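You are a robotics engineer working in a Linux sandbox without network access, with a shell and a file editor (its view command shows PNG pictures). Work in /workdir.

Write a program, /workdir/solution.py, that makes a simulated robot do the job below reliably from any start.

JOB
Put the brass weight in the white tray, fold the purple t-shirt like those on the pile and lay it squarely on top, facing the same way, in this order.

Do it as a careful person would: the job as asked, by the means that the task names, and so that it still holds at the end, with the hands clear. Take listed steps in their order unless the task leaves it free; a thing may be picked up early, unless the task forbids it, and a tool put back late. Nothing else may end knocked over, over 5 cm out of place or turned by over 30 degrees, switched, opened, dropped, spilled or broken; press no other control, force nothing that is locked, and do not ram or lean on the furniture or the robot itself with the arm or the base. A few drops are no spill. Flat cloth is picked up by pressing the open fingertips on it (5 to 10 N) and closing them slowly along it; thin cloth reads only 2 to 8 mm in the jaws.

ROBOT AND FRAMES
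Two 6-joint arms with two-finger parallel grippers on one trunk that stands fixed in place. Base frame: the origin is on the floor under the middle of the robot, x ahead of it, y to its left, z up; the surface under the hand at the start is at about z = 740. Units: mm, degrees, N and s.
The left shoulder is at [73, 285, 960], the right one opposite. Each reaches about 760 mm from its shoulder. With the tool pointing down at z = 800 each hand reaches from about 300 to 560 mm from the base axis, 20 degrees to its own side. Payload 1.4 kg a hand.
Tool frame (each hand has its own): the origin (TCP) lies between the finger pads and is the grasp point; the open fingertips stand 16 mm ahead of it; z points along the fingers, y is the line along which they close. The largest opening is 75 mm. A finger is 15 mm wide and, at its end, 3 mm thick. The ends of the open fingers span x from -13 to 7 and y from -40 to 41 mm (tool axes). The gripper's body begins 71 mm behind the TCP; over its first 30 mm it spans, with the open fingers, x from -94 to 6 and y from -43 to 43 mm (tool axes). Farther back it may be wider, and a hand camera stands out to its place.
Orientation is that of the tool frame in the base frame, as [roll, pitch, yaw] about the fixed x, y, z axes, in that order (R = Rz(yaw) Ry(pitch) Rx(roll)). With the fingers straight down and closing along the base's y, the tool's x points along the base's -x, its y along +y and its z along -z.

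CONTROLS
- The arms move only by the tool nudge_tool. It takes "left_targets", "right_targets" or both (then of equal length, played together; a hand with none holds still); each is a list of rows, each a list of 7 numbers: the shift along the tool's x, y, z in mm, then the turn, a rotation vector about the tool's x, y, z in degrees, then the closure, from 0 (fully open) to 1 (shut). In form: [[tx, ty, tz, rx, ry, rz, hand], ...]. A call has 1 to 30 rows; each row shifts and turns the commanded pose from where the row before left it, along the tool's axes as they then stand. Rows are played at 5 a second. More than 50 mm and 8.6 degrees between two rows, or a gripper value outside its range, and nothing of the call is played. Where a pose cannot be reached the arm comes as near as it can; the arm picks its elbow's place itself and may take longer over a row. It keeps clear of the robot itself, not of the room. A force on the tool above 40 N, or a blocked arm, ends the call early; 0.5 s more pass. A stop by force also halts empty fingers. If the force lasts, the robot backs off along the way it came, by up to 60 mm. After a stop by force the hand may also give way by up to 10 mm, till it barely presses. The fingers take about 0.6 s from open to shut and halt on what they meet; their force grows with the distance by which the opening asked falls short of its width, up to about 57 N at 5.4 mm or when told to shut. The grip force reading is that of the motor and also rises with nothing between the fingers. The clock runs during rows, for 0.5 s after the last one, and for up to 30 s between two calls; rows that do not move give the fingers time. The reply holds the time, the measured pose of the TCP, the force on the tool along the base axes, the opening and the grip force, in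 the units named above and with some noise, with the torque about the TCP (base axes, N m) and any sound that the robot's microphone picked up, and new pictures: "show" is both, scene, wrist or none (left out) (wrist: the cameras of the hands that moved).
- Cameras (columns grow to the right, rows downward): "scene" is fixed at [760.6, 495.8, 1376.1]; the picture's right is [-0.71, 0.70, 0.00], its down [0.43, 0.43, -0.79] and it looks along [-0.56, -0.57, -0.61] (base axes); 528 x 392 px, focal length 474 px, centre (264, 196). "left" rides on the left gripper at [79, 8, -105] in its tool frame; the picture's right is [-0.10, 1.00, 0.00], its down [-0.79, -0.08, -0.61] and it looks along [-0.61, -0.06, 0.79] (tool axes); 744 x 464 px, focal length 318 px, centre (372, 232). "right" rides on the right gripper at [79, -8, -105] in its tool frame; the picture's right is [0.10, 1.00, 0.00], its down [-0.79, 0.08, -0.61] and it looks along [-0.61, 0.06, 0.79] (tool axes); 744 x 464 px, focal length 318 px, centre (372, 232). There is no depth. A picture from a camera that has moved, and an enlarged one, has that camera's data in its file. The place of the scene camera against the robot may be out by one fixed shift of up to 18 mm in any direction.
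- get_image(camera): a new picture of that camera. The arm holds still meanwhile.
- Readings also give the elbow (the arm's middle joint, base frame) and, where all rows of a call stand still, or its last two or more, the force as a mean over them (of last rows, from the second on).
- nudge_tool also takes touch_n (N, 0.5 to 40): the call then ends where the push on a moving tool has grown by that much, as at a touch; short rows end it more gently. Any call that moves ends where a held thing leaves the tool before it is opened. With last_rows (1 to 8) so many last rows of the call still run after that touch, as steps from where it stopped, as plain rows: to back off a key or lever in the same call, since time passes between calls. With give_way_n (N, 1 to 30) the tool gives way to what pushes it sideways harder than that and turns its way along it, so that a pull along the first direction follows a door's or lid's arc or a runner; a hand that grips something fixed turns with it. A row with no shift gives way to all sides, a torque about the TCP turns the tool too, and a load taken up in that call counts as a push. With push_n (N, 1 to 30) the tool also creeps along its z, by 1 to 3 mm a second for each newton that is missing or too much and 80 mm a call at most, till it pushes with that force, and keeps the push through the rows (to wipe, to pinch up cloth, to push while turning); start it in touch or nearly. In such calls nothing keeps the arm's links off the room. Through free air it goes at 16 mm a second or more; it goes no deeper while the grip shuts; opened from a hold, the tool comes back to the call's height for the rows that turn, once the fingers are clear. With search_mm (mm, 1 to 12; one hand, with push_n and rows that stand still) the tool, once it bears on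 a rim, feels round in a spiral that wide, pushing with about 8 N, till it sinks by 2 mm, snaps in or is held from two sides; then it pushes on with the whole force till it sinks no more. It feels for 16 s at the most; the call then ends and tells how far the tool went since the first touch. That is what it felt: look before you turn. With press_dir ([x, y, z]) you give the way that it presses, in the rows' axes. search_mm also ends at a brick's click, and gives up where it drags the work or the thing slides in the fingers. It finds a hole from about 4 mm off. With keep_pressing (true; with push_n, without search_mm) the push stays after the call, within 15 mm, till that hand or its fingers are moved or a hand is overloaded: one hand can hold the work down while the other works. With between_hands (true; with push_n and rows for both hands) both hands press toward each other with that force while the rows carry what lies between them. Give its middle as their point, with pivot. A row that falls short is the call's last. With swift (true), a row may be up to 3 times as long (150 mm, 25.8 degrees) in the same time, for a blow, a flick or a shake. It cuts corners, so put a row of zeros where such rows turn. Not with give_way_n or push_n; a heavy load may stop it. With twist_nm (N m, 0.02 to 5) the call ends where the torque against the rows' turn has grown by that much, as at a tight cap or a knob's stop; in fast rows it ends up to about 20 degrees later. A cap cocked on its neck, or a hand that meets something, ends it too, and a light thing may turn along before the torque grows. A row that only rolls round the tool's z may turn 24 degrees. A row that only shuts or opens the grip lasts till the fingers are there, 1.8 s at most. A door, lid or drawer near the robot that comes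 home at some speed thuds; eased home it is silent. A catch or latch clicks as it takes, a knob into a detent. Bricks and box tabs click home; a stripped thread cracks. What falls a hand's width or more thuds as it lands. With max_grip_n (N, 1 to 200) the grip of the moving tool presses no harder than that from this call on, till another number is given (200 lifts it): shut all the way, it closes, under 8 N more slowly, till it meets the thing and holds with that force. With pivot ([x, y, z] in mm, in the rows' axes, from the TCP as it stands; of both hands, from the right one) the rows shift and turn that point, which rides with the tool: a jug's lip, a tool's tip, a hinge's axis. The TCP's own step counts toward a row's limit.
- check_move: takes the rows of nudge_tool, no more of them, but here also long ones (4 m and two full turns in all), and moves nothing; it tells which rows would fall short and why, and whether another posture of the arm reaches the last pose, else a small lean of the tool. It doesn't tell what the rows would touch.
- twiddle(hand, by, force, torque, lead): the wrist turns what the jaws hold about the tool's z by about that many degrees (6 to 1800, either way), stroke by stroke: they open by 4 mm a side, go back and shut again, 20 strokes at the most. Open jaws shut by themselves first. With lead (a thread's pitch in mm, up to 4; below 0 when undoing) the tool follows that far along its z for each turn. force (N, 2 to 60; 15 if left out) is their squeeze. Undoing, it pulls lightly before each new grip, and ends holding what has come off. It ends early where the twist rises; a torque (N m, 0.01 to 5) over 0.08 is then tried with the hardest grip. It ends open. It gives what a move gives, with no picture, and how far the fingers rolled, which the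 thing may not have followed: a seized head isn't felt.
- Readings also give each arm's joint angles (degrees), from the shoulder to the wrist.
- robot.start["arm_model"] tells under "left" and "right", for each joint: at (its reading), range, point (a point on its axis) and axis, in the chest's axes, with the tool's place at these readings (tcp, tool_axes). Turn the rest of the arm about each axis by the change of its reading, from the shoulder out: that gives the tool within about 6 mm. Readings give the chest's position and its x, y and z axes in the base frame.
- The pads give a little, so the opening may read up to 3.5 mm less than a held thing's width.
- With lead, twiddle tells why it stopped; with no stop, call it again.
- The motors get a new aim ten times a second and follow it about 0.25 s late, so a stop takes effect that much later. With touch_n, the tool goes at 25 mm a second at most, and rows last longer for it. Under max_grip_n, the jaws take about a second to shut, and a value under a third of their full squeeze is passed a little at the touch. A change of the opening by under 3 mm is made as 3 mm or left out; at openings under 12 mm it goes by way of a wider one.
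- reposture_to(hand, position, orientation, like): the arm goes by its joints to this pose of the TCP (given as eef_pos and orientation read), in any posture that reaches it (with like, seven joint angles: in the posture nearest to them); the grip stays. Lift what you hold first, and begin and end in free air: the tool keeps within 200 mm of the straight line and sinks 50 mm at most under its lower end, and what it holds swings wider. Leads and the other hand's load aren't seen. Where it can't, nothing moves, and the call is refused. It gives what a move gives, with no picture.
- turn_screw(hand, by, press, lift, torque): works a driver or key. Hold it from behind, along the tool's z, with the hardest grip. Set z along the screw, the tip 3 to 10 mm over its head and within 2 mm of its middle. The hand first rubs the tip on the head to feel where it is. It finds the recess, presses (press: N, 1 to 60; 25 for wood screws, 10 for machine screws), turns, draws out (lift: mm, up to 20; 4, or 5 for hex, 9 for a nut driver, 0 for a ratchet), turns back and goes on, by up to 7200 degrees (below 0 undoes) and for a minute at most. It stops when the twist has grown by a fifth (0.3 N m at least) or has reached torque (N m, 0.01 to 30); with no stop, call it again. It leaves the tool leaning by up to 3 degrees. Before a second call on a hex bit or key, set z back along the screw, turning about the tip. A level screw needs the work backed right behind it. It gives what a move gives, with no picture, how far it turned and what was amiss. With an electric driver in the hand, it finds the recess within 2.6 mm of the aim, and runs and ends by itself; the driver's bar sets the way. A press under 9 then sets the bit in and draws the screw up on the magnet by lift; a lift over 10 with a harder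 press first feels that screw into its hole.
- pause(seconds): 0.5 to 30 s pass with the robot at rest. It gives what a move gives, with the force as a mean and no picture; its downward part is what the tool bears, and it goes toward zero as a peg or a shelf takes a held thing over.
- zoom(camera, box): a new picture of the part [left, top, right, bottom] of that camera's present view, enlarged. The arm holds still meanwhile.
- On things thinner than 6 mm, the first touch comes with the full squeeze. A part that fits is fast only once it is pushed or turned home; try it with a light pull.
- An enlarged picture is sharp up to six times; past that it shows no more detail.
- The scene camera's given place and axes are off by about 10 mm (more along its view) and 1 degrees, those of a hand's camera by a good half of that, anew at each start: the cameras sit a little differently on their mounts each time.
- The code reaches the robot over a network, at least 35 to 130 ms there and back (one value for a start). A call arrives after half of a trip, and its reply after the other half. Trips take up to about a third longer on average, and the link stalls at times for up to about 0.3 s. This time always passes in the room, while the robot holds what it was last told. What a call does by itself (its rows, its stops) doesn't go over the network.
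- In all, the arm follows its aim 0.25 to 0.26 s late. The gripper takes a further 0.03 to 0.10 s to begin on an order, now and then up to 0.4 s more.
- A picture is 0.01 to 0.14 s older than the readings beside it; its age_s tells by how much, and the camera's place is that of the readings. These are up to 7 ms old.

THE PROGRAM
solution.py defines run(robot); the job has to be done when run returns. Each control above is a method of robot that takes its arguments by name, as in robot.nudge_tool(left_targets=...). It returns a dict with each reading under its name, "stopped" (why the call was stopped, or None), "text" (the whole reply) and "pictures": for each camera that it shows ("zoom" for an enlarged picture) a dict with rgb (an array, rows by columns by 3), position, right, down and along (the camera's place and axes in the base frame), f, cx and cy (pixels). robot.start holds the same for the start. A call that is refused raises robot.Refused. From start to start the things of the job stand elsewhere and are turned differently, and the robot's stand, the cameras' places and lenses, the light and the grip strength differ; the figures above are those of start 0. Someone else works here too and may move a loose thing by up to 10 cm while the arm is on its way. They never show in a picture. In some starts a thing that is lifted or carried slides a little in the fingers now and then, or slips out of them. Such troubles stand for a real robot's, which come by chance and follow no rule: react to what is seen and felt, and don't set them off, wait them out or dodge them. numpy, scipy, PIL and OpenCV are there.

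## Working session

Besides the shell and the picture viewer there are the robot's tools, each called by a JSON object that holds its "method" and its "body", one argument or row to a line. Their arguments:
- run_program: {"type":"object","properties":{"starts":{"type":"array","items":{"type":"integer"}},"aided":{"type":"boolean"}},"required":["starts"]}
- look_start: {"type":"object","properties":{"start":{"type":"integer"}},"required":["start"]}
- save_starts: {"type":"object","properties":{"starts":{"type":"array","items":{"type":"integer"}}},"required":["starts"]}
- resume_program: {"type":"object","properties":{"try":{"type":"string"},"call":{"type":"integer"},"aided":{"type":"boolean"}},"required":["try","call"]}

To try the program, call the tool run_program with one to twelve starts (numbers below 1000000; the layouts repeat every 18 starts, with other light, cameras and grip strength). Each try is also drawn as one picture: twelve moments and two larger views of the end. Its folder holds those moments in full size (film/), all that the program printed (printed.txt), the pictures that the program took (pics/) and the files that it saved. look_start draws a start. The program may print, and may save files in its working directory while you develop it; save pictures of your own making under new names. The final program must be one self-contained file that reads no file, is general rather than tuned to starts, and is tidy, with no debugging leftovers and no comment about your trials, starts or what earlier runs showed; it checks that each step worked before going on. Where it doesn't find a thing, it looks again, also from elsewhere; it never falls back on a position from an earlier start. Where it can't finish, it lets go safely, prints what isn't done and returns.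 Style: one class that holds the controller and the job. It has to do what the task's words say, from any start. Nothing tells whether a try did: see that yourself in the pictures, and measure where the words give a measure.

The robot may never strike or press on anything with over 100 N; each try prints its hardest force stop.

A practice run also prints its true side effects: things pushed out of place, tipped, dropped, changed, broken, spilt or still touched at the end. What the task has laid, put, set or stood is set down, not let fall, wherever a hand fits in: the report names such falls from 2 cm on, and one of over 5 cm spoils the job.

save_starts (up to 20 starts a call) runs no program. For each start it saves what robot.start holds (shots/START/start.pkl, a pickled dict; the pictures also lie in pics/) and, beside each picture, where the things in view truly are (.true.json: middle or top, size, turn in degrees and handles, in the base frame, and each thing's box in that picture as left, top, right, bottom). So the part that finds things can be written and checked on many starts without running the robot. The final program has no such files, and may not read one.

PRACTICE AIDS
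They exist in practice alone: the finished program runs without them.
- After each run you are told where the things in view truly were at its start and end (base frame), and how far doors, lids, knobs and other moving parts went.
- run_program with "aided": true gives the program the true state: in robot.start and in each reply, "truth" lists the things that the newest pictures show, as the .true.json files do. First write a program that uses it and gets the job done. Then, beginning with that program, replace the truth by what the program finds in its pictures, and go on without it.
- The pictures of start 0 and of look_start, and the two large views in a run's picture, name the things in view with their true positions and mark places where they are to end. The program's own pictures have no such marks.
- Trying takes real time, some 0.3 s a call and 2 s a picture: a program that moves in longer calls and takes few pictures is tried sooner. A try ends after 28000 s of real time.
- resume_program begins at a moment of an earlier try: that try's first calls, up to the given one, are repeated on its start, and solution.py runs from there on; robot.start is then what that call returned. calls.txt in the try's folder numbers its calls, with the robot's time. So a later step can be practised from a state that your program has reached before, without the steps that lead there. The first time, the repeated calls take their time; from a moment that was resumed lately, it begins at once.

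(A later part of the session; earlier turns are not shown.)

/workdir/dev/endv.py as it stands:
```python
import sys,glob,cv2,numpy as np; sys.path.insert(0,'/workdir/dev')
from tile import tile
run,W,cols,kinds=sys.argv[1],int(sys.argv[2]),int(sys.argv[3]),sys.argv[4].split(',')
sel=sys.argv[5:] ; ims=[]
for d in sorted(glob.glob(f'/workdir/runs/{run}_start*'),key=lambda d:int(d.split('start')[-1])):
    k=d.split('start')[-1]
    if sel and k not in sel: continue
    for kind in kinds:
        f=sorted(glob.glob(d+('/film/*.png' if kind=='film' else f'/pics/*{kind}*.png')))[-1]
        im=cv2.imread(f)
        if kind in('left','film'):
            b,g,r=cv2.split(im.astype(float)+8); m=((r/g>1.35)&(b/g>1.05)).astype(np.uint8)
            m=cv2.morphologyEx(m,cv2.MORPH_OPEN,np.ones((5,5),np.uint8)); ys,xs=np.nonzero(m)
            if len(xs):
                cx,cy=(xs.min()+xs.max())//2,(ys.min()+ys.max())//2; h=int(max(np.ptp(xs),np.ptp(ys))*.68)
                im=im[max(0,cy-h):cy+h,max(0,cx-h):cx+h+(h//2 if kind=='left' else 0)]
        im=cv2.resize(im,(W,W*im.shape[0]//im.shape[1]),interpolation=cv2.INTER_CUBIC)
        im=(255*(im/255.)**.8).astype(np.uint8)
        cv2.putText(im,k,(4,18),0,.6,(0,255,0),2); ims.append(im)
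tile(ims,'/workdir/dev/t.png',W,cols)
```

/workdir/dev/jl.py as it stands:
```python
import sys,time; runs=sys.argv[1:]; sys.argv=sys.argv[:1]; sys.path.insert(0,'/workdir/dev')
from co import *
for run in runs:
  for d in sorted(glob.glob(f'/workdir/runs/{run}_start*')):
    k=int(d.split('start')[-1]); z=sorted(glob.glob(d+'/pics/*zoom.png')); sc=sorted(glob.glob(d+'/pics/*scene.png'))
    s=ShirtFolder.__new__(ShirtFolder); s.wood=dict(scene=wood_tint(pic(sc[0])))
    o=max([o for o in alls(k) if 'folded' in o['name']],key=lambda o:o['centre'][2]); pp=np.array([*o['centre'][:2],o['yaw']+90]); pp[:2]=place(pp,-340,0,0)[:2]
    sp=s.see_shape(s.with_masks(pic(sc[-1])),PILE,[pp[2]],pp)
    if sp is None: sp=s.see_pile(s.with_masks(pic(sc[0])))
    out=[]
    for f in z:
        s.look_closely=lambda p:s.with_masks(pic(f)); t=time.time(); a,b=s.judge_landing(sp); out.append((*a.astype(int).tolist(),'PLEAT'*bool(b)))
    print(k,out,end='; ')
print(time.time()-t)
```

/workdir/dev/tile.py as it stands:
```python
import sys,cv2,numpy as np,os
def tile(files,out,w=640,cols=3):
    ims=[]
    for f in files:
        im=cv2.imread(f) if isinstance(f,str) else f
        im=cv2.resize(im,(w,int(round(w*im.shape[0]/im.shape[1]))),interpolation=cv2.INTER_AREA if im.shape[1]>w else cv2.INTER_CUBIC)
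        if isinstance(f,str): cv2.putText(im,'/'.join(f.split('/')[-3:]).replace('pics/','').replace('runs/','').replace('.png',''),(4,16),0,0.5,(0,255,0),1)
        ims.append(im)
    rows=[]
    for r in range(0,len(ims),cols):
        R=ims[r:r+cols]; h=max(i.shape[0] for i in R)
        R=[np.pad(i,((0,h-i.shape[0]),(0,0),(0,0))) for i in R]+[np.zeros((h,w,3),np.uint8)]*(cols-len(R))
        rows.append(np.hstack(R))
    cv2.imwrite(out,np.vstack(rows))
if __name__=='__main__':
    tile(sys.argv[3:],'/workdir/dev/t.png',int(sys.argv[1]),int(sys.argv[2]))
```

View /workdir/dev/t.png

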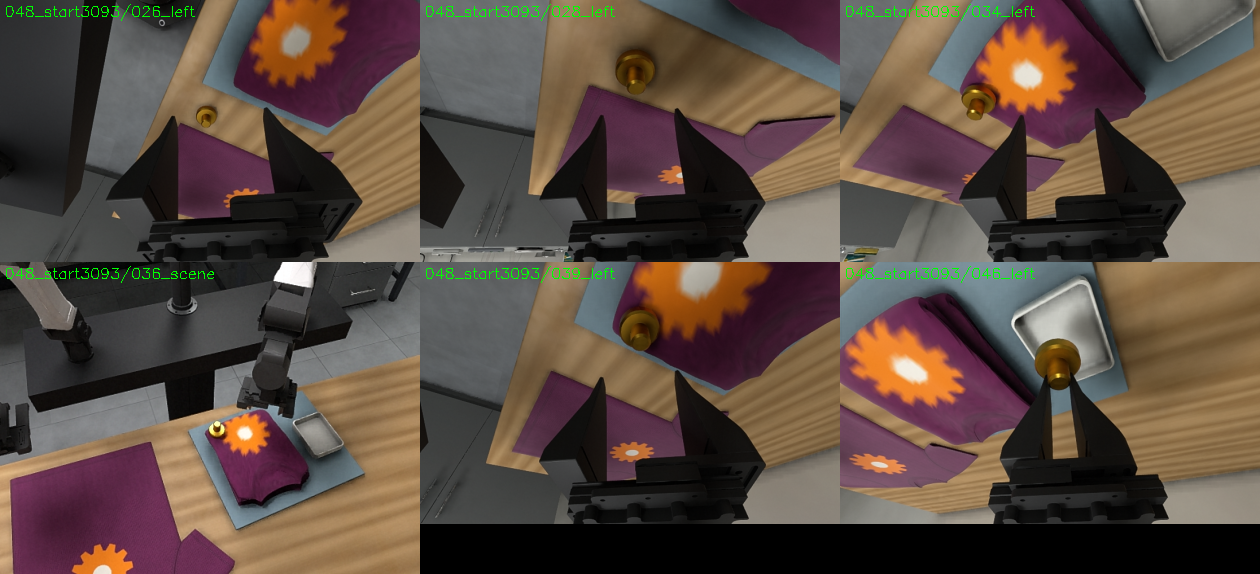

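{"method": "run_program", "body": {
  "starts": [3095,3096,3097,3098,3099,3100,3101,3107,3108,3117,3118,3119]
}}

```text
start 3095: the program ran to its end; ended at 152 s after 93 calls; force stops 0; side effects: none; picture: runs/049_start3095/film.png
truly, at the start (base frame, mm): brass weight middle [349.0, -38.0, 757.0], turned 117.0 degrees; white tray top [416.0, 315.0, 752.0], turned 80.0 degrees; purple t-shirt middle [479.0, -255.0, 742.0], its own corners (two of the hem, then the upper outer ends) [[248.0, -88.0, 742.0], [248.0, -421.0, 742.0], [594.0, -507.0, 743.0], [594.0, -3.0, 743.0]], the middle of its top edge [682.0, -255.0, 742.0], 100% lying open; folded purple t-shirt middle [379.0, 147.0, 779.0], turned -99.0 degrees; folded purple t-shirt middle [389.0, 144.0, 758.0], turned -102.0 degrees; shirt pile board middle [386.0, 201.0, 744.0], turned -100.0 degrees; white tray middle [416.0, 315.0, 759.0], turned -100.0 degrees
truly, at the end (base frame, mm): brass weight middle [427.0, 314.0, 769.0], turned 168.0 degrees; white tray top [416.0, 316.0, 752.0], turned 80.0 degrees; purple t-shirt middle [358.0, 140.0, 803.0], its own corners (two of the hem, then the upper outer ends) [[461.0, 165.0, 793.0], [438.0, 93.0, 795.0], [405.0, 134.0, 804.0], [416.0, 104.0, 810.0]], the middle of its top edge [465.0, 128.0, 791.0], 29% lying open; white tray middle [416.0, 316.0, 759.0], turned -100.0 degrees; shirt pile board middle [386.0, 201.0, 744.0], turned -100.0 degrees; folded purple t-shirt middle [380.0, 146.0, 779.0], turned -99.0 degrees; folded purple t-shirt middle [390.0, 143.0, 758.0], turned -102.0 degrees
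The job is done.

start 3096: the program ran to its end; ended at 116 s after 84 calls; force stops 0; side effects: none; picture: runs/049_start3096/film.png
truly, at the start (base frame, mm): brass weight middle [332.0, -154.0, 757.0], turned 71.0 degrees; white tray top [392.0, 241.0, 752.0], turned 90.0 degrees; purple t-shirt middle [479.0, -355.0, 742.0], its own corners (two of the hem, then the upper outer ends) [[248.0, -188.0, 742.0], [248.0, -521.0, 742.0], [594.0, -607.0, 743.0], [594.0, -103.0, 743.0]], the middle of its top edge [682.0, -355.0, 742.0], 100% lying open; folded purple t-shirt middle [388.0, 68.0, 779.0], turned -88.0 degrees; folded purple t-shirt middle [398.0, 73.0, 758.0], turned -91.0 degrees; shirt pile board middle [384.0, 123.0, 744.0], turned -90.0 degrees; white tray middle [392.0, 241.0, 759.0], turned -90.0 degrees
truly, at the end (base frame, mm): brass weight middle [399.0, 241.0, 769.0], turned 127.0 degrees; white tray top [392.0, 241.0, 752.0], turned 90.0 degrees; purple t-shirt middle [363.0, 69.0, 804.0], its own corners (two of the hem, then the upper outer ends) [[455.0, 101.0, 798.0], [453.0, 30.0, 797.0], [421.0, 60.0, 795.0], [401.0, 16.0, 811.0]], the middle of its top edge [473.0, 83.0, 791.0], 27% lying open; white tray middle [392.0, 241.0, 759.0], turned -90.0 degrees; shirt pile board middle [384.0, 123.0, 744.0], turned -90.0 degrees; folded purple t-shirt middle [388.0, 69.0, 779.0], turned -89.0 degrees; folded purple t-shirt middle [398.0, 73.0, 758.0], turned -91.0 degrees
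The job is done.

start 3097: the program ran to its end; ended at 113 s after 87 calls; force stops 0; side effects: none; picture: runs/049_start3097/film.png
truly, at the start (base frame, mm): brass weight middle [311.0, -43.0, 757.0], turned 118.0 degrees; white tray top [374.0, 334.0, 752.0], turned 102.0 degrees; purple t-shirt middle [429.0, -255.0, 742.0], its own corners (two of the hem, then the upper outer ends) [[198.0, -88.0, 742.0], [198.0, -421.0, 742.0], [544.0, -507.0, 743.0], [544.0, -2.0, 743.0]], the middle of its top edge [632.0, -255.0, 742.0], 100% lying open; folded purple t-shirt middle [403.0, 163.0, 779.0], turned -77.0 degrees; folded purple t-shirt middle [414.0, 176.0, 758.0], turned -80.0 degrees; shirt pile board middle [389.0, 216.0, 744.0], turned -78.0 degrees; white tray middle [374.0, 334.0, 759.0], turned -78.0 degrees
truly, at the end (base frame, mm): brass weight middle [379.0, 340.0, 769.0], turned 179.0 degrees; white tray top [374.0, 334.0, 752.0], turned 102.0 degrees; purple t-shirt middle [378.0, 162.0, 804.0], its own corners (two of the hem, then the upper outer ends) [[453.0, 204.0, 798.0], [448.0, 145.0, 804.0], [421.0, 167.0, 807.0], [446.0, 131.0, 814.0]], the middle of its top edge [487.0, 178.0, 791.0], 28% lying open; white tray middle [374.0, 334.0, 759.0], turned -78.0 degrees; shirt pile board middle [389.0, 216.0, 744.0], turned -78.0 degrees; folded purple t-shirt middle [403.0, 163.0, 779.0], turned -77.0 degrees; folded purple t-shirt middle [414.0, 176.0, 758.0], turned -80.0 degrees
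The job is done.

start 3098: the program ran to its end; ended at 125 s after 88 calls; force stops 0; side effects: none; picture: runs/049_start3098/film.png
truly, at the start (base frame, mm): brass weight middle [299.0, -107.0, 757.0], turned 85.0 degrees; white tray top [378.0, 251.0, 752.0], turned 90.0 degrees; purple t-shirt middle [479.0, -305.0, 742.0], its own corners (two of the hem, then the upper outer ends) [[248.0, -138.0, 742.0], [248.0, -471.0, 742.0], [594.0, -557.0, 743.0], [594.0, -53.0, 743.0]], the middle of its top edge [682.0, -305.0, 742.0], 100% lying open; folded purple t-shirt middle [373.0, 79.0, 779.0], turned -88.0 degrees; folded purple t-shirt middle [383.0, 83.0, 758.0], turned -91.0 degrees; shirt pile board middle [370.0, 133.0, 744.0], turned -90.0 degrees; white tray middle [378.0, 251.0, 759.0], turned -90.0 degrees
truly, at the end (base frame, mm): brass weight middle [383.0, 252.0, 769.0], turned 137.0 degrees; white tray top [378.0, 251.0, 752.0], turned 90.0 degrees; purple t-shirt middle [358.0, 79.0, 802.0], its own corners (two of the hem, then the upper outer ends) [[443.0, 116.0, 801.0], [446.0, 35.0, 795.0], [429.0, 89.0, 795.0], [426.0, 45.0, 807.0]], the middle of its top edge [469.0, 82.0, 791.0], 29% lying open; white tray middle [378.0, 251.0, 759.0], turned -90.0 degrees; shirt pile board middle [370.0, 133.0, 744.0], turned -90.0 degrees; folded purple t-shirt middle [374.0, 81.0, 779.0], turned -90.0 degrees; folded purple t-shirt middle [384.0, 84.0, 758.0], turned -92.0 degrees
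The job is done.

start 3099: the program ran to its end; ended at 143 s after 104 calls; force stops 0; side effects: none; picture: runs/049_start3099/film.png
truly, at the start (base frame, mm): brass weight middle [297.0, -169.0, 757.0], turned 67.0 degrees; white tray top [501.0, 200.0, 752.0], turned 93.0 degrees; purple t-shirt middle [529.0, -405.0, 742.0], its own corners (two of the hem, then the upper outer ends) [[298.0, -238.0, 742.0], [298.0, -571.0, 742.0], [644.0, -657.0, 743.0], [644.0, -153.0, 743.0]], the middle of its top edge [732.0, -405.0, 742.0], 100% lying open; folded purple t-shirt middle [505.0, 27.0, 779.0], turned -86.0 degrees; folded purple t-shirt middle [517.0, 34.0, 758.0], turned -88.0 degrees; shirt pile board middle [499.0, 82.0, 744.0], turned -87.0 degrees; white tray middle [501.0, 200.0, 759.0], turned -87.0 degrees
truly, at the end (base frame, mm): brass weight middle [509.0, 202.0, 769.0], turned 119.0 degrees; white tray top [501.0, 200.0, 752.0], turned 93.0 degrees; purple t-shirt middle [478.0, 25.0, 806.0], its own corners (two of the hem, then the upper outer ends) [[541.0, 40.0, 800.0], [549.0, 9.0, 797.0], [528.0, 46.0, 802.0], [546.0, -21.0, 812.0]], the middle of its top edge [581.0, 42.0, 791.0], 26% lying open; white tray middle [501.0, 200.0, 759.0], turned -87.0 degrees; shirt pile board middle [499.0, 82.0, 744.0], turned -87.0 degrees; folded purple t-shirt middle [505.0, 27.0, 779.0], turned -86.0 degrees; folded purple t-shirt middle [517.0, 34.0, 758.0], turned -88.0 degrees
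The job is done.

start 3100: the program ran to its end; ended at 142 s after 110 calls; force stops 0; side effects: none; picture: runs/049_start3100/film.png
truly, at the start (base frame, mm): brass weight middle [471.0, -148.0, 757.0], turned 90.0 degrees; white tray top [526.0, 241.0, 752.0], turned 83.0 degrees; purple t-shirt middle [579.0, -355.0, 742.0], its own corners (two of the hem, then the upper outer ends) [[348.0, -188.0, 742.0], [348.0, -521.0, 742.0], [694.0, -607.0, 743.0], [694.0, -103.0, 743.0]], the middle of its top edge [782.0, -355.0, 742.0], 100% lying open; folded purple t-shirt middle [499.0, 71.0, 779.0], turned -96.0 degrees; folded purple t-shirt middle [509.0, 68.0, 758.0], turned -99.0 degrees; shirt pile board middle [503.0, 125.0, 744.0], turned -97.0 degrees; white tray middle [526.0, 241.0, 759.0], turned -97.0 degrees
truly, at the end (base frame, mm): brass weight middle [553.0, 241.0, 769.0], turned 131.0 degrees; white tray top [526.0, 241.0, 752.0], turned 83.0 degrees; purple t-shirt middle [473.0, 75.0, 803.0], its own corners (two of the hem, then the upper outer ends) [[569.0, 96.0, 804.0], [552.0, 25.0, 805.0], [521.0, 44.0, 801.0], [540.0, 38.0, 809.0]], the middle of its top edge [581.0, 59.0, 791.0], 28% lying open; white tray middle [526.0, 241.0, 759.0], turned -97.0 degrees; shirt pile board middle [503.0, 125.0, 744.0], turned -97.0 degrees; folded purple t-shirt middle [499.0, 71.0, 779.0], turned -96.0 degrees; folded purple t-shirt middle [509.0, 68.0, 758.0], turned -99.0 degrees
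The job is done.

start 3101: the program ran to its end; ended at 123 s after 90 calls; force stops 0; side effects: none; picture: runs/049_start3101/film.png
truly, at the start (base frame, mm): brass weight middle [386.0, -4.0, 757.0], turned 71.0 degrees; white tray top [494.0, 399.0, 752.0], turned 86.0 degrees; purple t-shirt middle [579.0, -205.0, 742.0], its own corners (two of the hem, then the upper outer ends) [[348.0, -38.0, 742.0], [348.0, -371.0, 742.0], [694.0, -457.0, 743.0], [694.0, 47.0, 743.0]], the middle of its top edge [782.0, -205.0, 742.0], 100% lying open; folded purple t-shirt middle [476.0, 228.0, 779.0], turned -93.0 degrees; folded purple t-shirt middle [486.0, 227.0, 758.0], turned -96.0 degrees; shirt pile board middle [477.0, 282.0, 744.0], turned -94.0 degrees; white tray middle [494.0, 399.0, 759.0], turned -94.0 degrees
truly, at the end (base frame, mm): brass weight middle [502.0, 401.0, 769.0], turned 130.0 degrees; white tray top [494.0, 399.0, 752.0], turned 86.0 degrees; purple t-shirt middle [461.0, 231.0, 804.0], its own corners (two of the hem, then the upper outer ends) [[522.0, 251.0, 803.0], [549.0, 213.0, 797.0], [494.0, 226.0, 803.0], [517.0, 179.0, 807.0]], the middle of its top edge [575.0, 213.0, 791.0], 28% lying open; white tray middle [494.0, 399.0, 759.0], turned -94.0 degrees; shirt pile board middle [477.0, 282.0, 744.0], turned -94.0 degrees; folded purple t-shirt middle [476.0, 228.0, 779.0], turned -93.0 degrees; folded purple t-shirt middle [486.0, 228.0, 758.0], turned -96.0 degrees
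The job is done.

start 3107: the program ran to its end; ended at 124 s after 93 calls; force stops 0; side effects: none; picture: runs/049_start3107/film.png
truly, at the start (base frame, mm): brass weight middle [460.0, -69.0, 757.0], turned 61.0 degrees; white tray top [530.0, 293.0, 752.0], turned 88.0 degrees; purple t-shirt middle [579.0, -305.0, 742.0], its own corners (two of the hem, then the upper outer ends) [[348.0, -138.0, 742.0], [348.0, -471.0, 742.0], [694.0, -557.0, 743.0], [694.0, -53.0, 743.0]], the middle of its top edge [782.0, -305.0, 742.0], 100% lying open; folded purple t-shirt middle [517.0, 121.0, 779.0], turned -91.0 degrees; folded purple t-shirt middle [527.0, 123.0, 758.0], turned -94.0 degrees; shirt pile board middle [517.0, 176.0, 744.0], turned -92.0 degrees; white tray middle [530.0, 293.0, 759.0], turned -92.0 degrees
truly, at the end (base frame, mm): brass weight middle [543.0, 293.0, 769.0], turned 100.0 degrees; white tray top [530.0, 293.0, 752.0], turned 88.0 degrees; purple t-shirt middle [498.0, 115.0, 804.0], its own corners (two of the hem, then the upper outer ends) [[584.0, 145.0, 797.0], [593.0, 94.0, 797.0], [541.0, 114.0, 797.0], [537.0, 54.0, 812.0]], the middle of its top edge [605.0, 109.0, 792.0], 27% lying open; white tray middle [530.0, 293.0, 759.0], turned -92.0 degrees; shirt pile board middle [517.0, 176.0, 744.0], turned -92.0 degrees; folded purple t-shirt middle [517.0, 121.0, 779.0], turned -91.0 degrees; folded purple t-shirt middle [527.0, 123.0, 758.0], turned -94.0 degrees
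The job is done.

start 3108: the program ran to its end; ended at 129 s after 88 calls; force stops 0; side effects: none; picture: runs/049_start3108/film.png
truly, at the start (base frame, mm): brass weight middle [353.0, -55.0, 757.0], turned 84.0 degrees; white tray top [479.0, 350.0, 752.0], turned 102.0 degrees; purple t-shirt middle [529.0, -255.0, 742.0], its own corners (two of the hem, then the upper outer ends) [[298.0, -88.0, 742.0], [298.0, -421.0, 742.0], [644.0, -507.0, 743.0], [644.0, -3.0, 743.0]], the middle of its top edge [732.0, -255.0, 742.0], 100% lying open; folded purple t-shirt middle [509.0, 180.0, 779.0], turned -77.0 degrees; folded purple t-shirt middle [519.0, 192.0, 758.0], turned -80.0 degrees; shirt pile board middle [495.0, 233.0, 744.0], turned -78.0 degrees; white tray middle [479.0, 350.0, 759.0], turned -78.0 degrees
truly, at the end (base frame, mm): brass weight middle [485.0, 351.0, 769.0], turned 141.0 degrees; white tray top [479.0, 350.0, 752.0], turned 102.0 degrees; purple t-shirt middle [490.0, 174.0, 805.0], its own corners (two of the hem, then the upper outer ends) [[552.0, 202.0, 798.0], [556.0, 198.0, 807.0], [536.0, 195.0, 803.0], [554.0, 122.0, 800.0]], the middle of its top edge [595.0, 190.0, 791.0], 26% lying open; white tray middle [479.0, 350.0, 759.0], turned -78.0 degrees; shirt pile board middle [495.0, 233.0, 744.0], turned -78.0 degrees; folded purple t-shirt middle [509.0, 180.0, 779.0], turned -77.0 degrees; folded purple t-shirt middle [519.0, 192.0, 758.0], turned -80.0 degrees
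The job is done.

start 3117: the program ran to its end; ended at 145 s after 104 calls; force stops 0; side effects: none; picture: runs/049_start3117/film.png
truly, at the start (base frame, mm): brass weight middle [297.0, -169.0, 757.0], turned 67.0 degrees; white tray top [501.0, 200.0, 752.0], turned 93.0 degrees; purple t-shirt middle [529.0, -405.0, 742.0], its own corners (two of the hem, then the upper outer ends) [[298.0, -238.0, 742.0], [298.0, -571.0, 742.0], [644.0, -657.0, 743.0], [644.0, -153.0, 743.0]], the middle of its top edge [732.0, -405.0, 742.0], 100% lying open; folded purple t-shirt middle [505.0, 27.0, 779.0], turned -86.0 degrees; folded purple t-shirt middle [517.0, 34.0, 758.0], turned -88.0 degrees; shirt pile board middle [499.0, 82.0, 744.0], turned -87.0 degrees; white tray middle [501.0, 200.0, 759.0], turned -87.0 degrees
truly, at the end (base frame, mm): brass weight middle [504.0, 198.0, 769.0], turned 118.0 degrees; white tray top [501.0, 200.0, 752.0], turned 93.0 degrees; purple t-shirt middle [483.0, 19.0, 806.0], its own corners (two of the hem, then the upper outer ends) [[573.0, 53.0, 802.0], [547.0, 9.0, 804.0], [554.0, 58.0, 807.0], [524.0, -39.0, 814.0]], the middle of its top edge [594.0, 25.0, 791.0], 27% lying open; white tray middle [501.0, 200.0, 759.0], turned -87.0 degrees; shirt pile board middle [499.0, 82.0, 744.0], turned -87.0 degrees; folded purple t-shirt middle [505.0, 27.0, 779.0], turned -86.0 degrees; folded purple t-shirt middle [517.0, 34.0, 758.0], turned -88.0 degrees
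The job is done.

start 3118: the program ran to its end; ended at 129 s after 101 calls; force stops 0; side effects: none; picture: runs/049_start3118/film.png
truly, at the start (base frame, mm): brass weight middle [471.0, -148.0, 757.0], turned 90.0 degrees; white tray top [526.0, 241.0, 752.0], turned 83.0 degrees; purple t-shirt middle [579.0, -355.0, 742.0], its own corners (two of the hem, then the upper outer ends) [[348.0, -188.0, 742.0], [348.0, -521.0, 742.0], [694.0, -607.0, 743.0], [694.0, -103.0, 743.0]], the middle of its top edge [782.0, -355.0, 742.0], 100% lying open; folded purple t-shirt middle [499.0, 71.0, 779.0], turned -96.0 degrees; folded purple t-shirt middle [509.0, 68.0, 758.0], turned -99.0 degrees; shirt pile board middle [503.0, 125.0, 744.0], turned -97.0 degrees; white tray middle [526.0, 241.0, 759.0], turned -97.0 degrees
truly, at the end (base frame, mm): brass weight middle [544.0, 242.0, 769.0], turned 131.0 degrees; white tray top [526.0, 241.0, 752.0], turned 83.0 degrees; purple t-shirt middle [476.0, 71.0, 805.0], its own corners (two of the hem, then the upper outer ends) [[544.0, 72.0, 798.0], [533.0, 47.0, 805.0], [523.0, 82.0, 803.0], [523.0, 7.0, 816.0]], the middle of its top edge [588.0, 51.0, 791.0], 27% lying open; white tray middle [526.0, 241.0, 759.0], turned -97.0 degrees; shirt pile board middle [503.0, 125.0, 744.0], turned -97.0 degrees; folded purple t-shirt middle [499.0, 71.0, 779.0], turned -96.0 degrees; folded purple t-shirt middle [509.0, 68.0, 758.0], turned -98.0 degrees
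The job is done.

start 3119: the program ran to its end; ended at 180 s after 114 calls; force stops 0; side effects: none; picture: runs/049_start3119/film.png
truly, at the start (base frame, mm): brass weight middle [386.0, -4.0, 757.0], turned 71.0 degrees; white tray top [494.0, 400.0, 752.0], turned 86.0 degrees; purple t-shirt middle [579.0, -205.0, 742.0], its own corners (two of the hem, then the upper outer ends) [[348.0, -38.0, 742.0], [348.0, -371.0, 742.0], [694.0, -457.0, 743.0], [694.0, 48.0, 743.0]], the middle of its top edge [782.0, -205.0, 742.0], 100% lying open; folded purple t-shirt middle [476.0, 228.0, 779.0], turned -93.0 degrees; folded purple t-shirt middle [486.0, 228.0, 758.0], turned -96.0 degrees; shirt pile board middle [477.0, 283.0, 744.0], turned -94.0 degrees; white tray middle [494.0, 400.0, 759.0], turned -94.0 degrees
truly, at the end (base frame, mm): brass weight middle [504.0, 402.0, 769.0], turned 135.0 degrees; white tray top [494.0, 400.0, 752.0], turned 86.0 degrees; purple t-shirt middle [461.0, 228.0, 804.0], its own corners (two of the hem, then the upper outer ends) [[535.0, 250.0, 798.0], [563.0, 191.0, 797.0], [505.0, 245.0, 802.0], [515.0, 176.0, 811.0]], the middle of its top edge [574.0, 207.0, 791.0], 28% lying open; white tray middle [494.0, 400.0, 759.0], turned -94.0 degrees; shirt pile board middle [477.0, 283.0, 744.0], turned -94.0 degrees; folded purple t-shirt middle [476.0, 228.0, 779.0], turned -93.0 degrees; folded purple t-shirt middle [486.0, 228.0, 758.0], turned -96.0 degrees
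The job is done.
```

```bash
cd /workdir; python dev/endv.py 049 340 4 film; cp dev/t.png dev/t2.png; python dev/meas.py 049 340 4 | cut -d' ' -f1-20; python dev/jl.py 049; for d in runs/049_start*; do echo -n "${d##*start}: "; ls $d/pics/*.png | awk -F/ '{n=substr($NF,1,3)+0; if(n>=26&&n<=48) printf "%s ", substr($NF,2,4)}'; echo; done
```

```text
3095 L17 fit 0.5 left [80, 83, 76] right [-97, -102, -83, -95, -102] near [-118, -123, -122] far 108
3096 L0 fit 0.3 left [97, 93, 96] right [-87, -86, -84, -94, -90] near [-117, -124, -119] far 106
3097 L1 fit 0.4 left [96, 95, 94] right [-89, -84, -79, -88, -83] near [-117, -124, -121] far 102
3098 L2 fit 0.7 left [89, 88, 89] right [-83, -89, -83, -95, -102] near [-113, -119, -119] far 107
3099 L3 fit 0.8 left [89, 90, 91] right [-85, -82, -85, -85, -81] near [-118, -126, -122] far 101
3100 L4 fit 0.6 left [91, 95, 96] right [-97, -97, -97, -100, -101] near [-120, -127, -125] far 100
3101 L5 fit 0.9 left [98, 97, 97] right [-89, -87, -90, -90, -91] near [-108, -112, -106] far 122
3107 L11 fit 0.8 left [88, 88, 89] right [-99, -99, -97, -98, -101] near [-109, -114, -110] far 111
3108 L12 fit 0.4 left [86, 88, 89] right [-86, -85, -91, -96, -98] near [-112, -123, -119] far 117
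3117 L3 fit 0.7 left [93, 91, 91] right [-85, -91, -97, -105, -112] near [-110, -123, -124] far 113
3118 L4 fit 0.8 left [91, 90, 90] right [-96, -95, -90, -91, -100] near [-112, -121, -118] far 114
3119 L5 fit 0.3 left [89, 89, 90] right [-93, -96, -93, -92, -95] near [-118, -116, -109] far 120
3095 [(-30, 21, ''), (0, 0, 'PLEAT'), (0, 0, 'PLEAT')]; 3096 [(-6, 15, '')]; 3097 [(0, -7, '')]; 3098 [(0, 0, 'PLEAT'), (-16, 5, '')]; 3099 [(-18, 15, '')]; 3100 [(-8, -5, '')]; 3101 [(12, -3, '')]; 3107 [(0, 0, '')]; 3108 [(-8, -13, '')]; 3117 [(0, -7, '')]; 3118 [(0, -7, '')]; 3119 [(18, -17, ''), (12, -11, '')]; 0.38201069831848145
3095: 26_l 28_l 33_l 39_l 41_l 42_r 45_l 47_l 
3096: 26_l 28_l 30_l 35_l 41_l 43_l 44_r 47_l 
3097: 26_l 28_l 33_l 39_l 41_l 42_r 45_l 47_l 
3098: 26_l 28_l 30_l 35_l 41_l 43_l 45_r 47_l 
3099: 26_s 27_l 29_l 31_l 36_l 42_l 44_l 45_r 48_l 
3100: 26_l 28_l 30_l 36_l 42_l 43_l 44_s 45_l 47_l 48_r 
3101: 26_l 28_l 33_l 39_l 41_l 42_r 44_l 47_l 
3107: 26_l 28_l 30_l 35_l 41_l 43_l 44_r 47_l 
3108: 26_l 28_l 33_l 39_l 41_l 42_r 45_l 47_l 
3117: 26_l 28_l 30_l 35_l 41_l 43_l 44_r 47_l 
3118: 26_l 28_l 30_l 35_l 41_l 43_l 44_r 47_l 
3119: 26_l 28_l 30_l 36_l 37_l 38_s 39_l 41_l 43_l 48_l 
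```

View /workdir/dev/t.png

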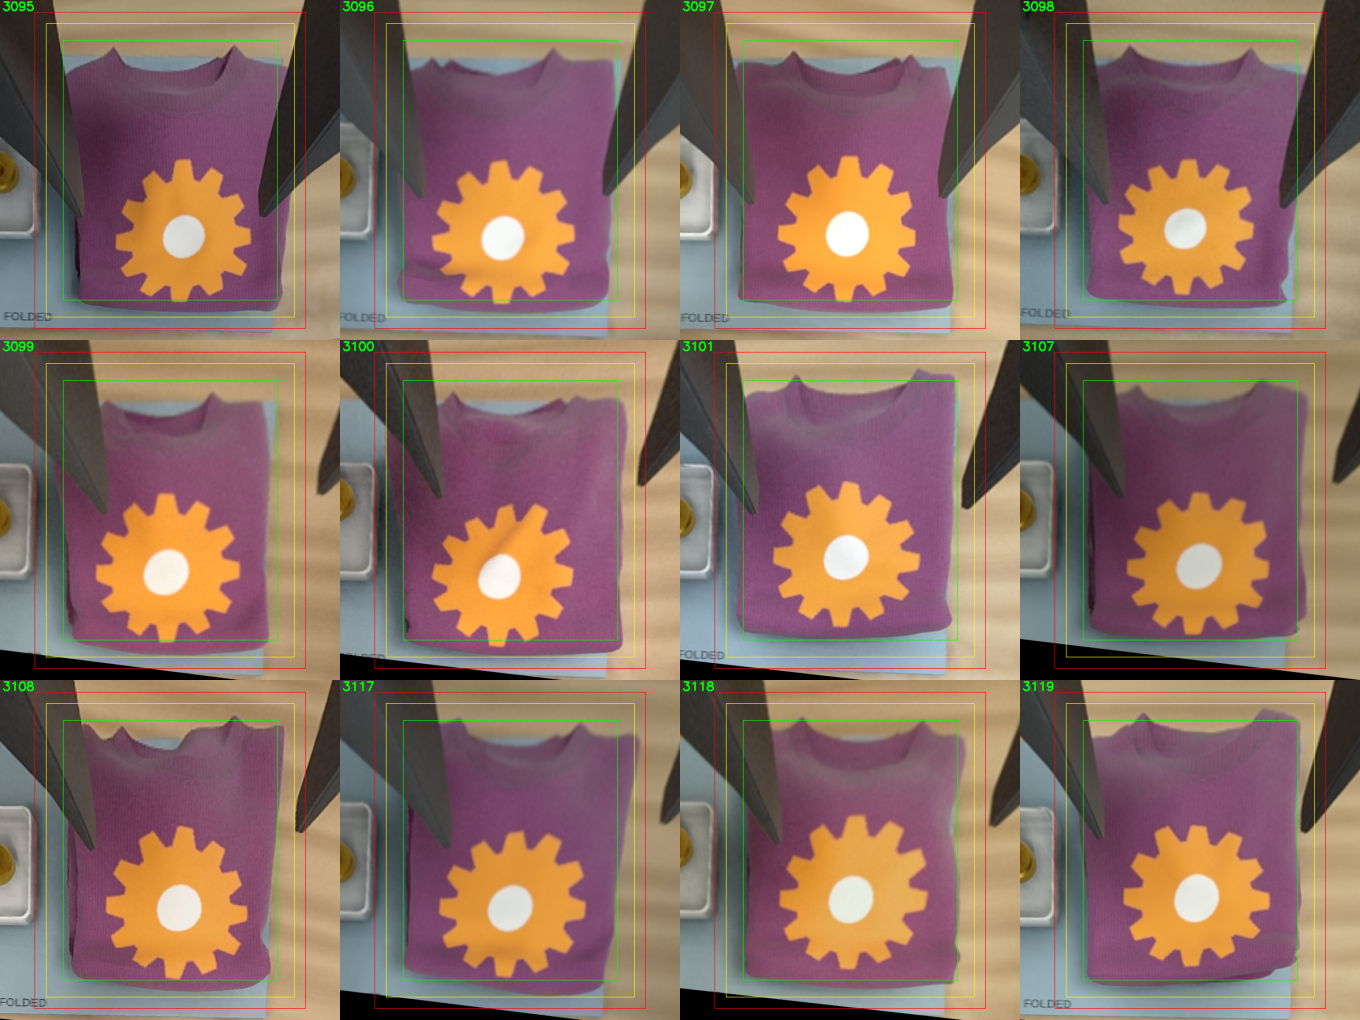

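View /workdir/dev/t2.png

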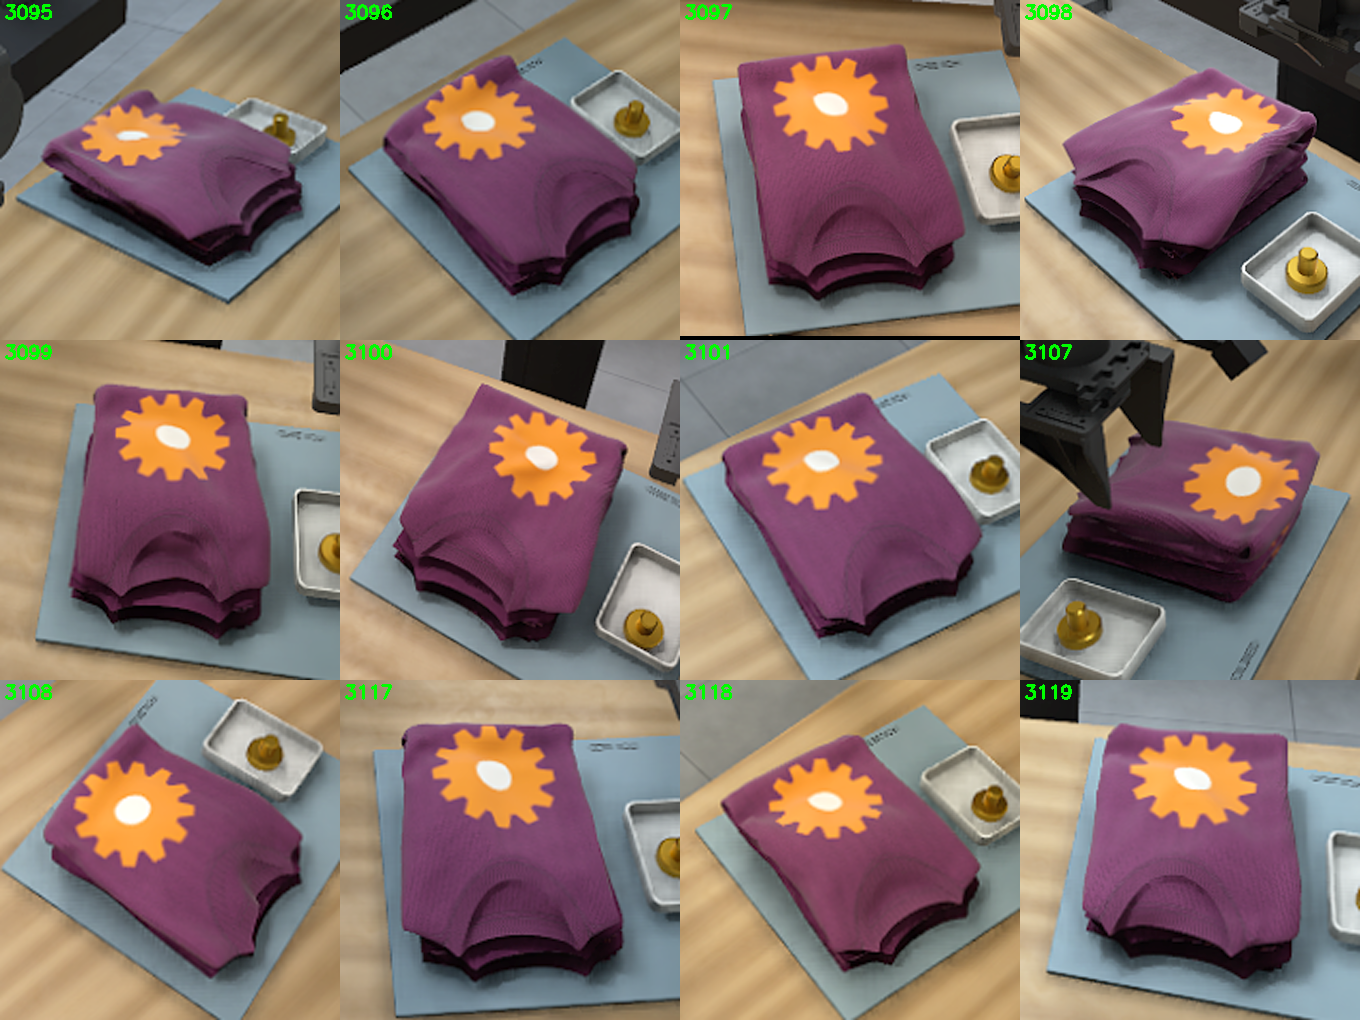

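```bash
cd /workdir; r=runs/049_start; python dev/tile.py 480 3 ${r}3119/pics/036_left.png ${r}3119/pics/038_scene.png ${r}3100/pics/036_left.png ${r}3100/pics/042_left.png $(ls ${r}3100/pics/*zoom.png | tail -1) $(ls ${r}3108/pics/*zoom.png | tail -1) $(ls ${r}3117/pics/*zoom.png | tail -1) $(ls ${r}3108/pics/*left.png | tail -1) $(ls ${r}3117/pics/*left.png | tail -1); cmp solution.py ${r}3119/solution.py && echo same; grep -nE "#DEV|open\(|import (os|sys|pickle)|truth|imwrite" solution.py; grep -n "#" solution.py | sed 's/^\([0-9]*\):.*#/\1 #/'; python -m pyflakes solution.py 2>&1 | head; cat ${r}*/printed.txt runs/048_start*/printed.txt | tr '.' '\n' | sort | uniq -c
```

```text
same
23 # where the last two axes meet, in the tool frame
24 # the point that is steered, in the tool frame
25 # the fingers' end as the hand camera sees it
26 # spheres: x, y, z, radius
31 # Left halves of the outlines: along the shirt from the hem, and across it from the middle.
36 # the width of its bright part
38 # The folds, in the same measures as the outlines.
39 # the left fold line, at its two ends
40 # the right one, at each hand's end
42 # how far inside the strip's edges the half line is pinched
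43 # the least for each attempt; a thin pinch may have missed the shirt's back
168 # such a camera's colours tell nothing
297 # on its near sides, the pile's flank hides the edge of its top
348 # true less read
349 # the commanded pose, as the motors read it
350 # its true pose and opening
352 # each hand camera's place and axes in the tool's axes, from the tip
358 # Moving
386 # a nearly straight arm would sway with its load
512 # Seeing
587 # The joints' errors mostly cancel at the fingertips in a usual working posture.
621 # a part of the spread shirt scores less
660 # The weight
729 # The shirt
747 # the soft arm bends before the fingers follow
775 # A slight bob makes each step of the closing last one row.
850 # Drawing the hem in brings the shoulder within the right hand's reach and makes room for that arm.
952 # a partly hidden print seems farther off
958 # the pile hides the left edge
971 # The finger on the collar's side has more cloth to draw, so it is set a little lower.
990 # a slight pull keeps the fold taut
993 # the arms hide it by now
998 # To reach far, the hands pitch about the fold where they can, since turning them would bend it.
1050 # The job
python3.13: No module named pyflakes
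     24 
     24 The job is done
```

View /workdir/dev/t.png

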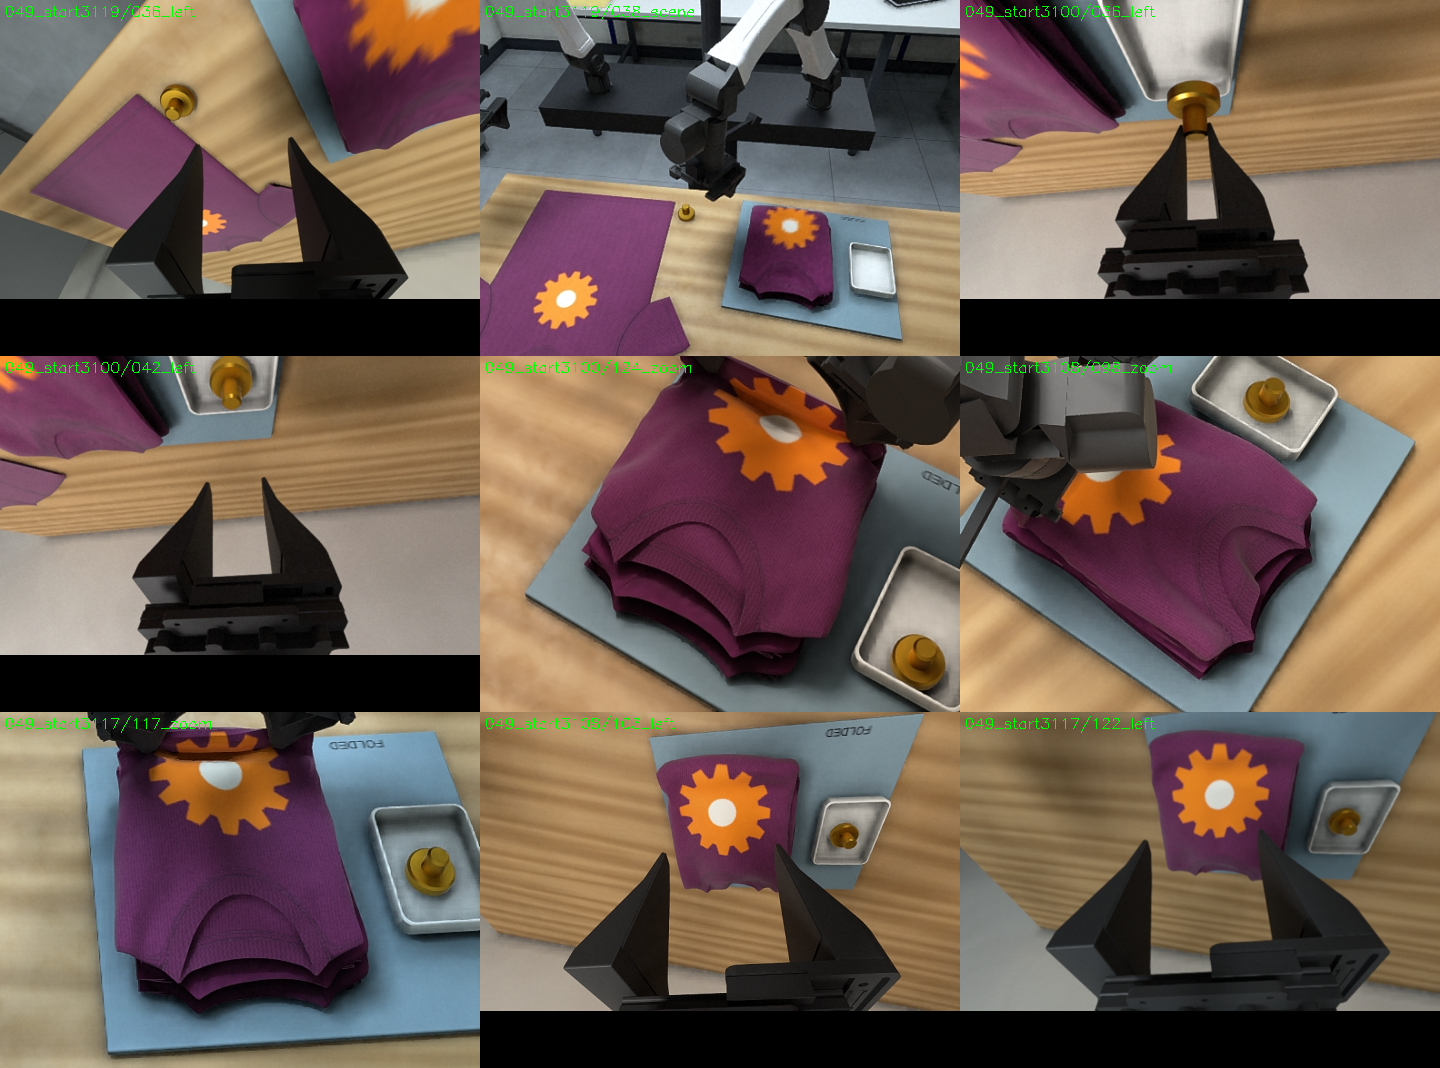

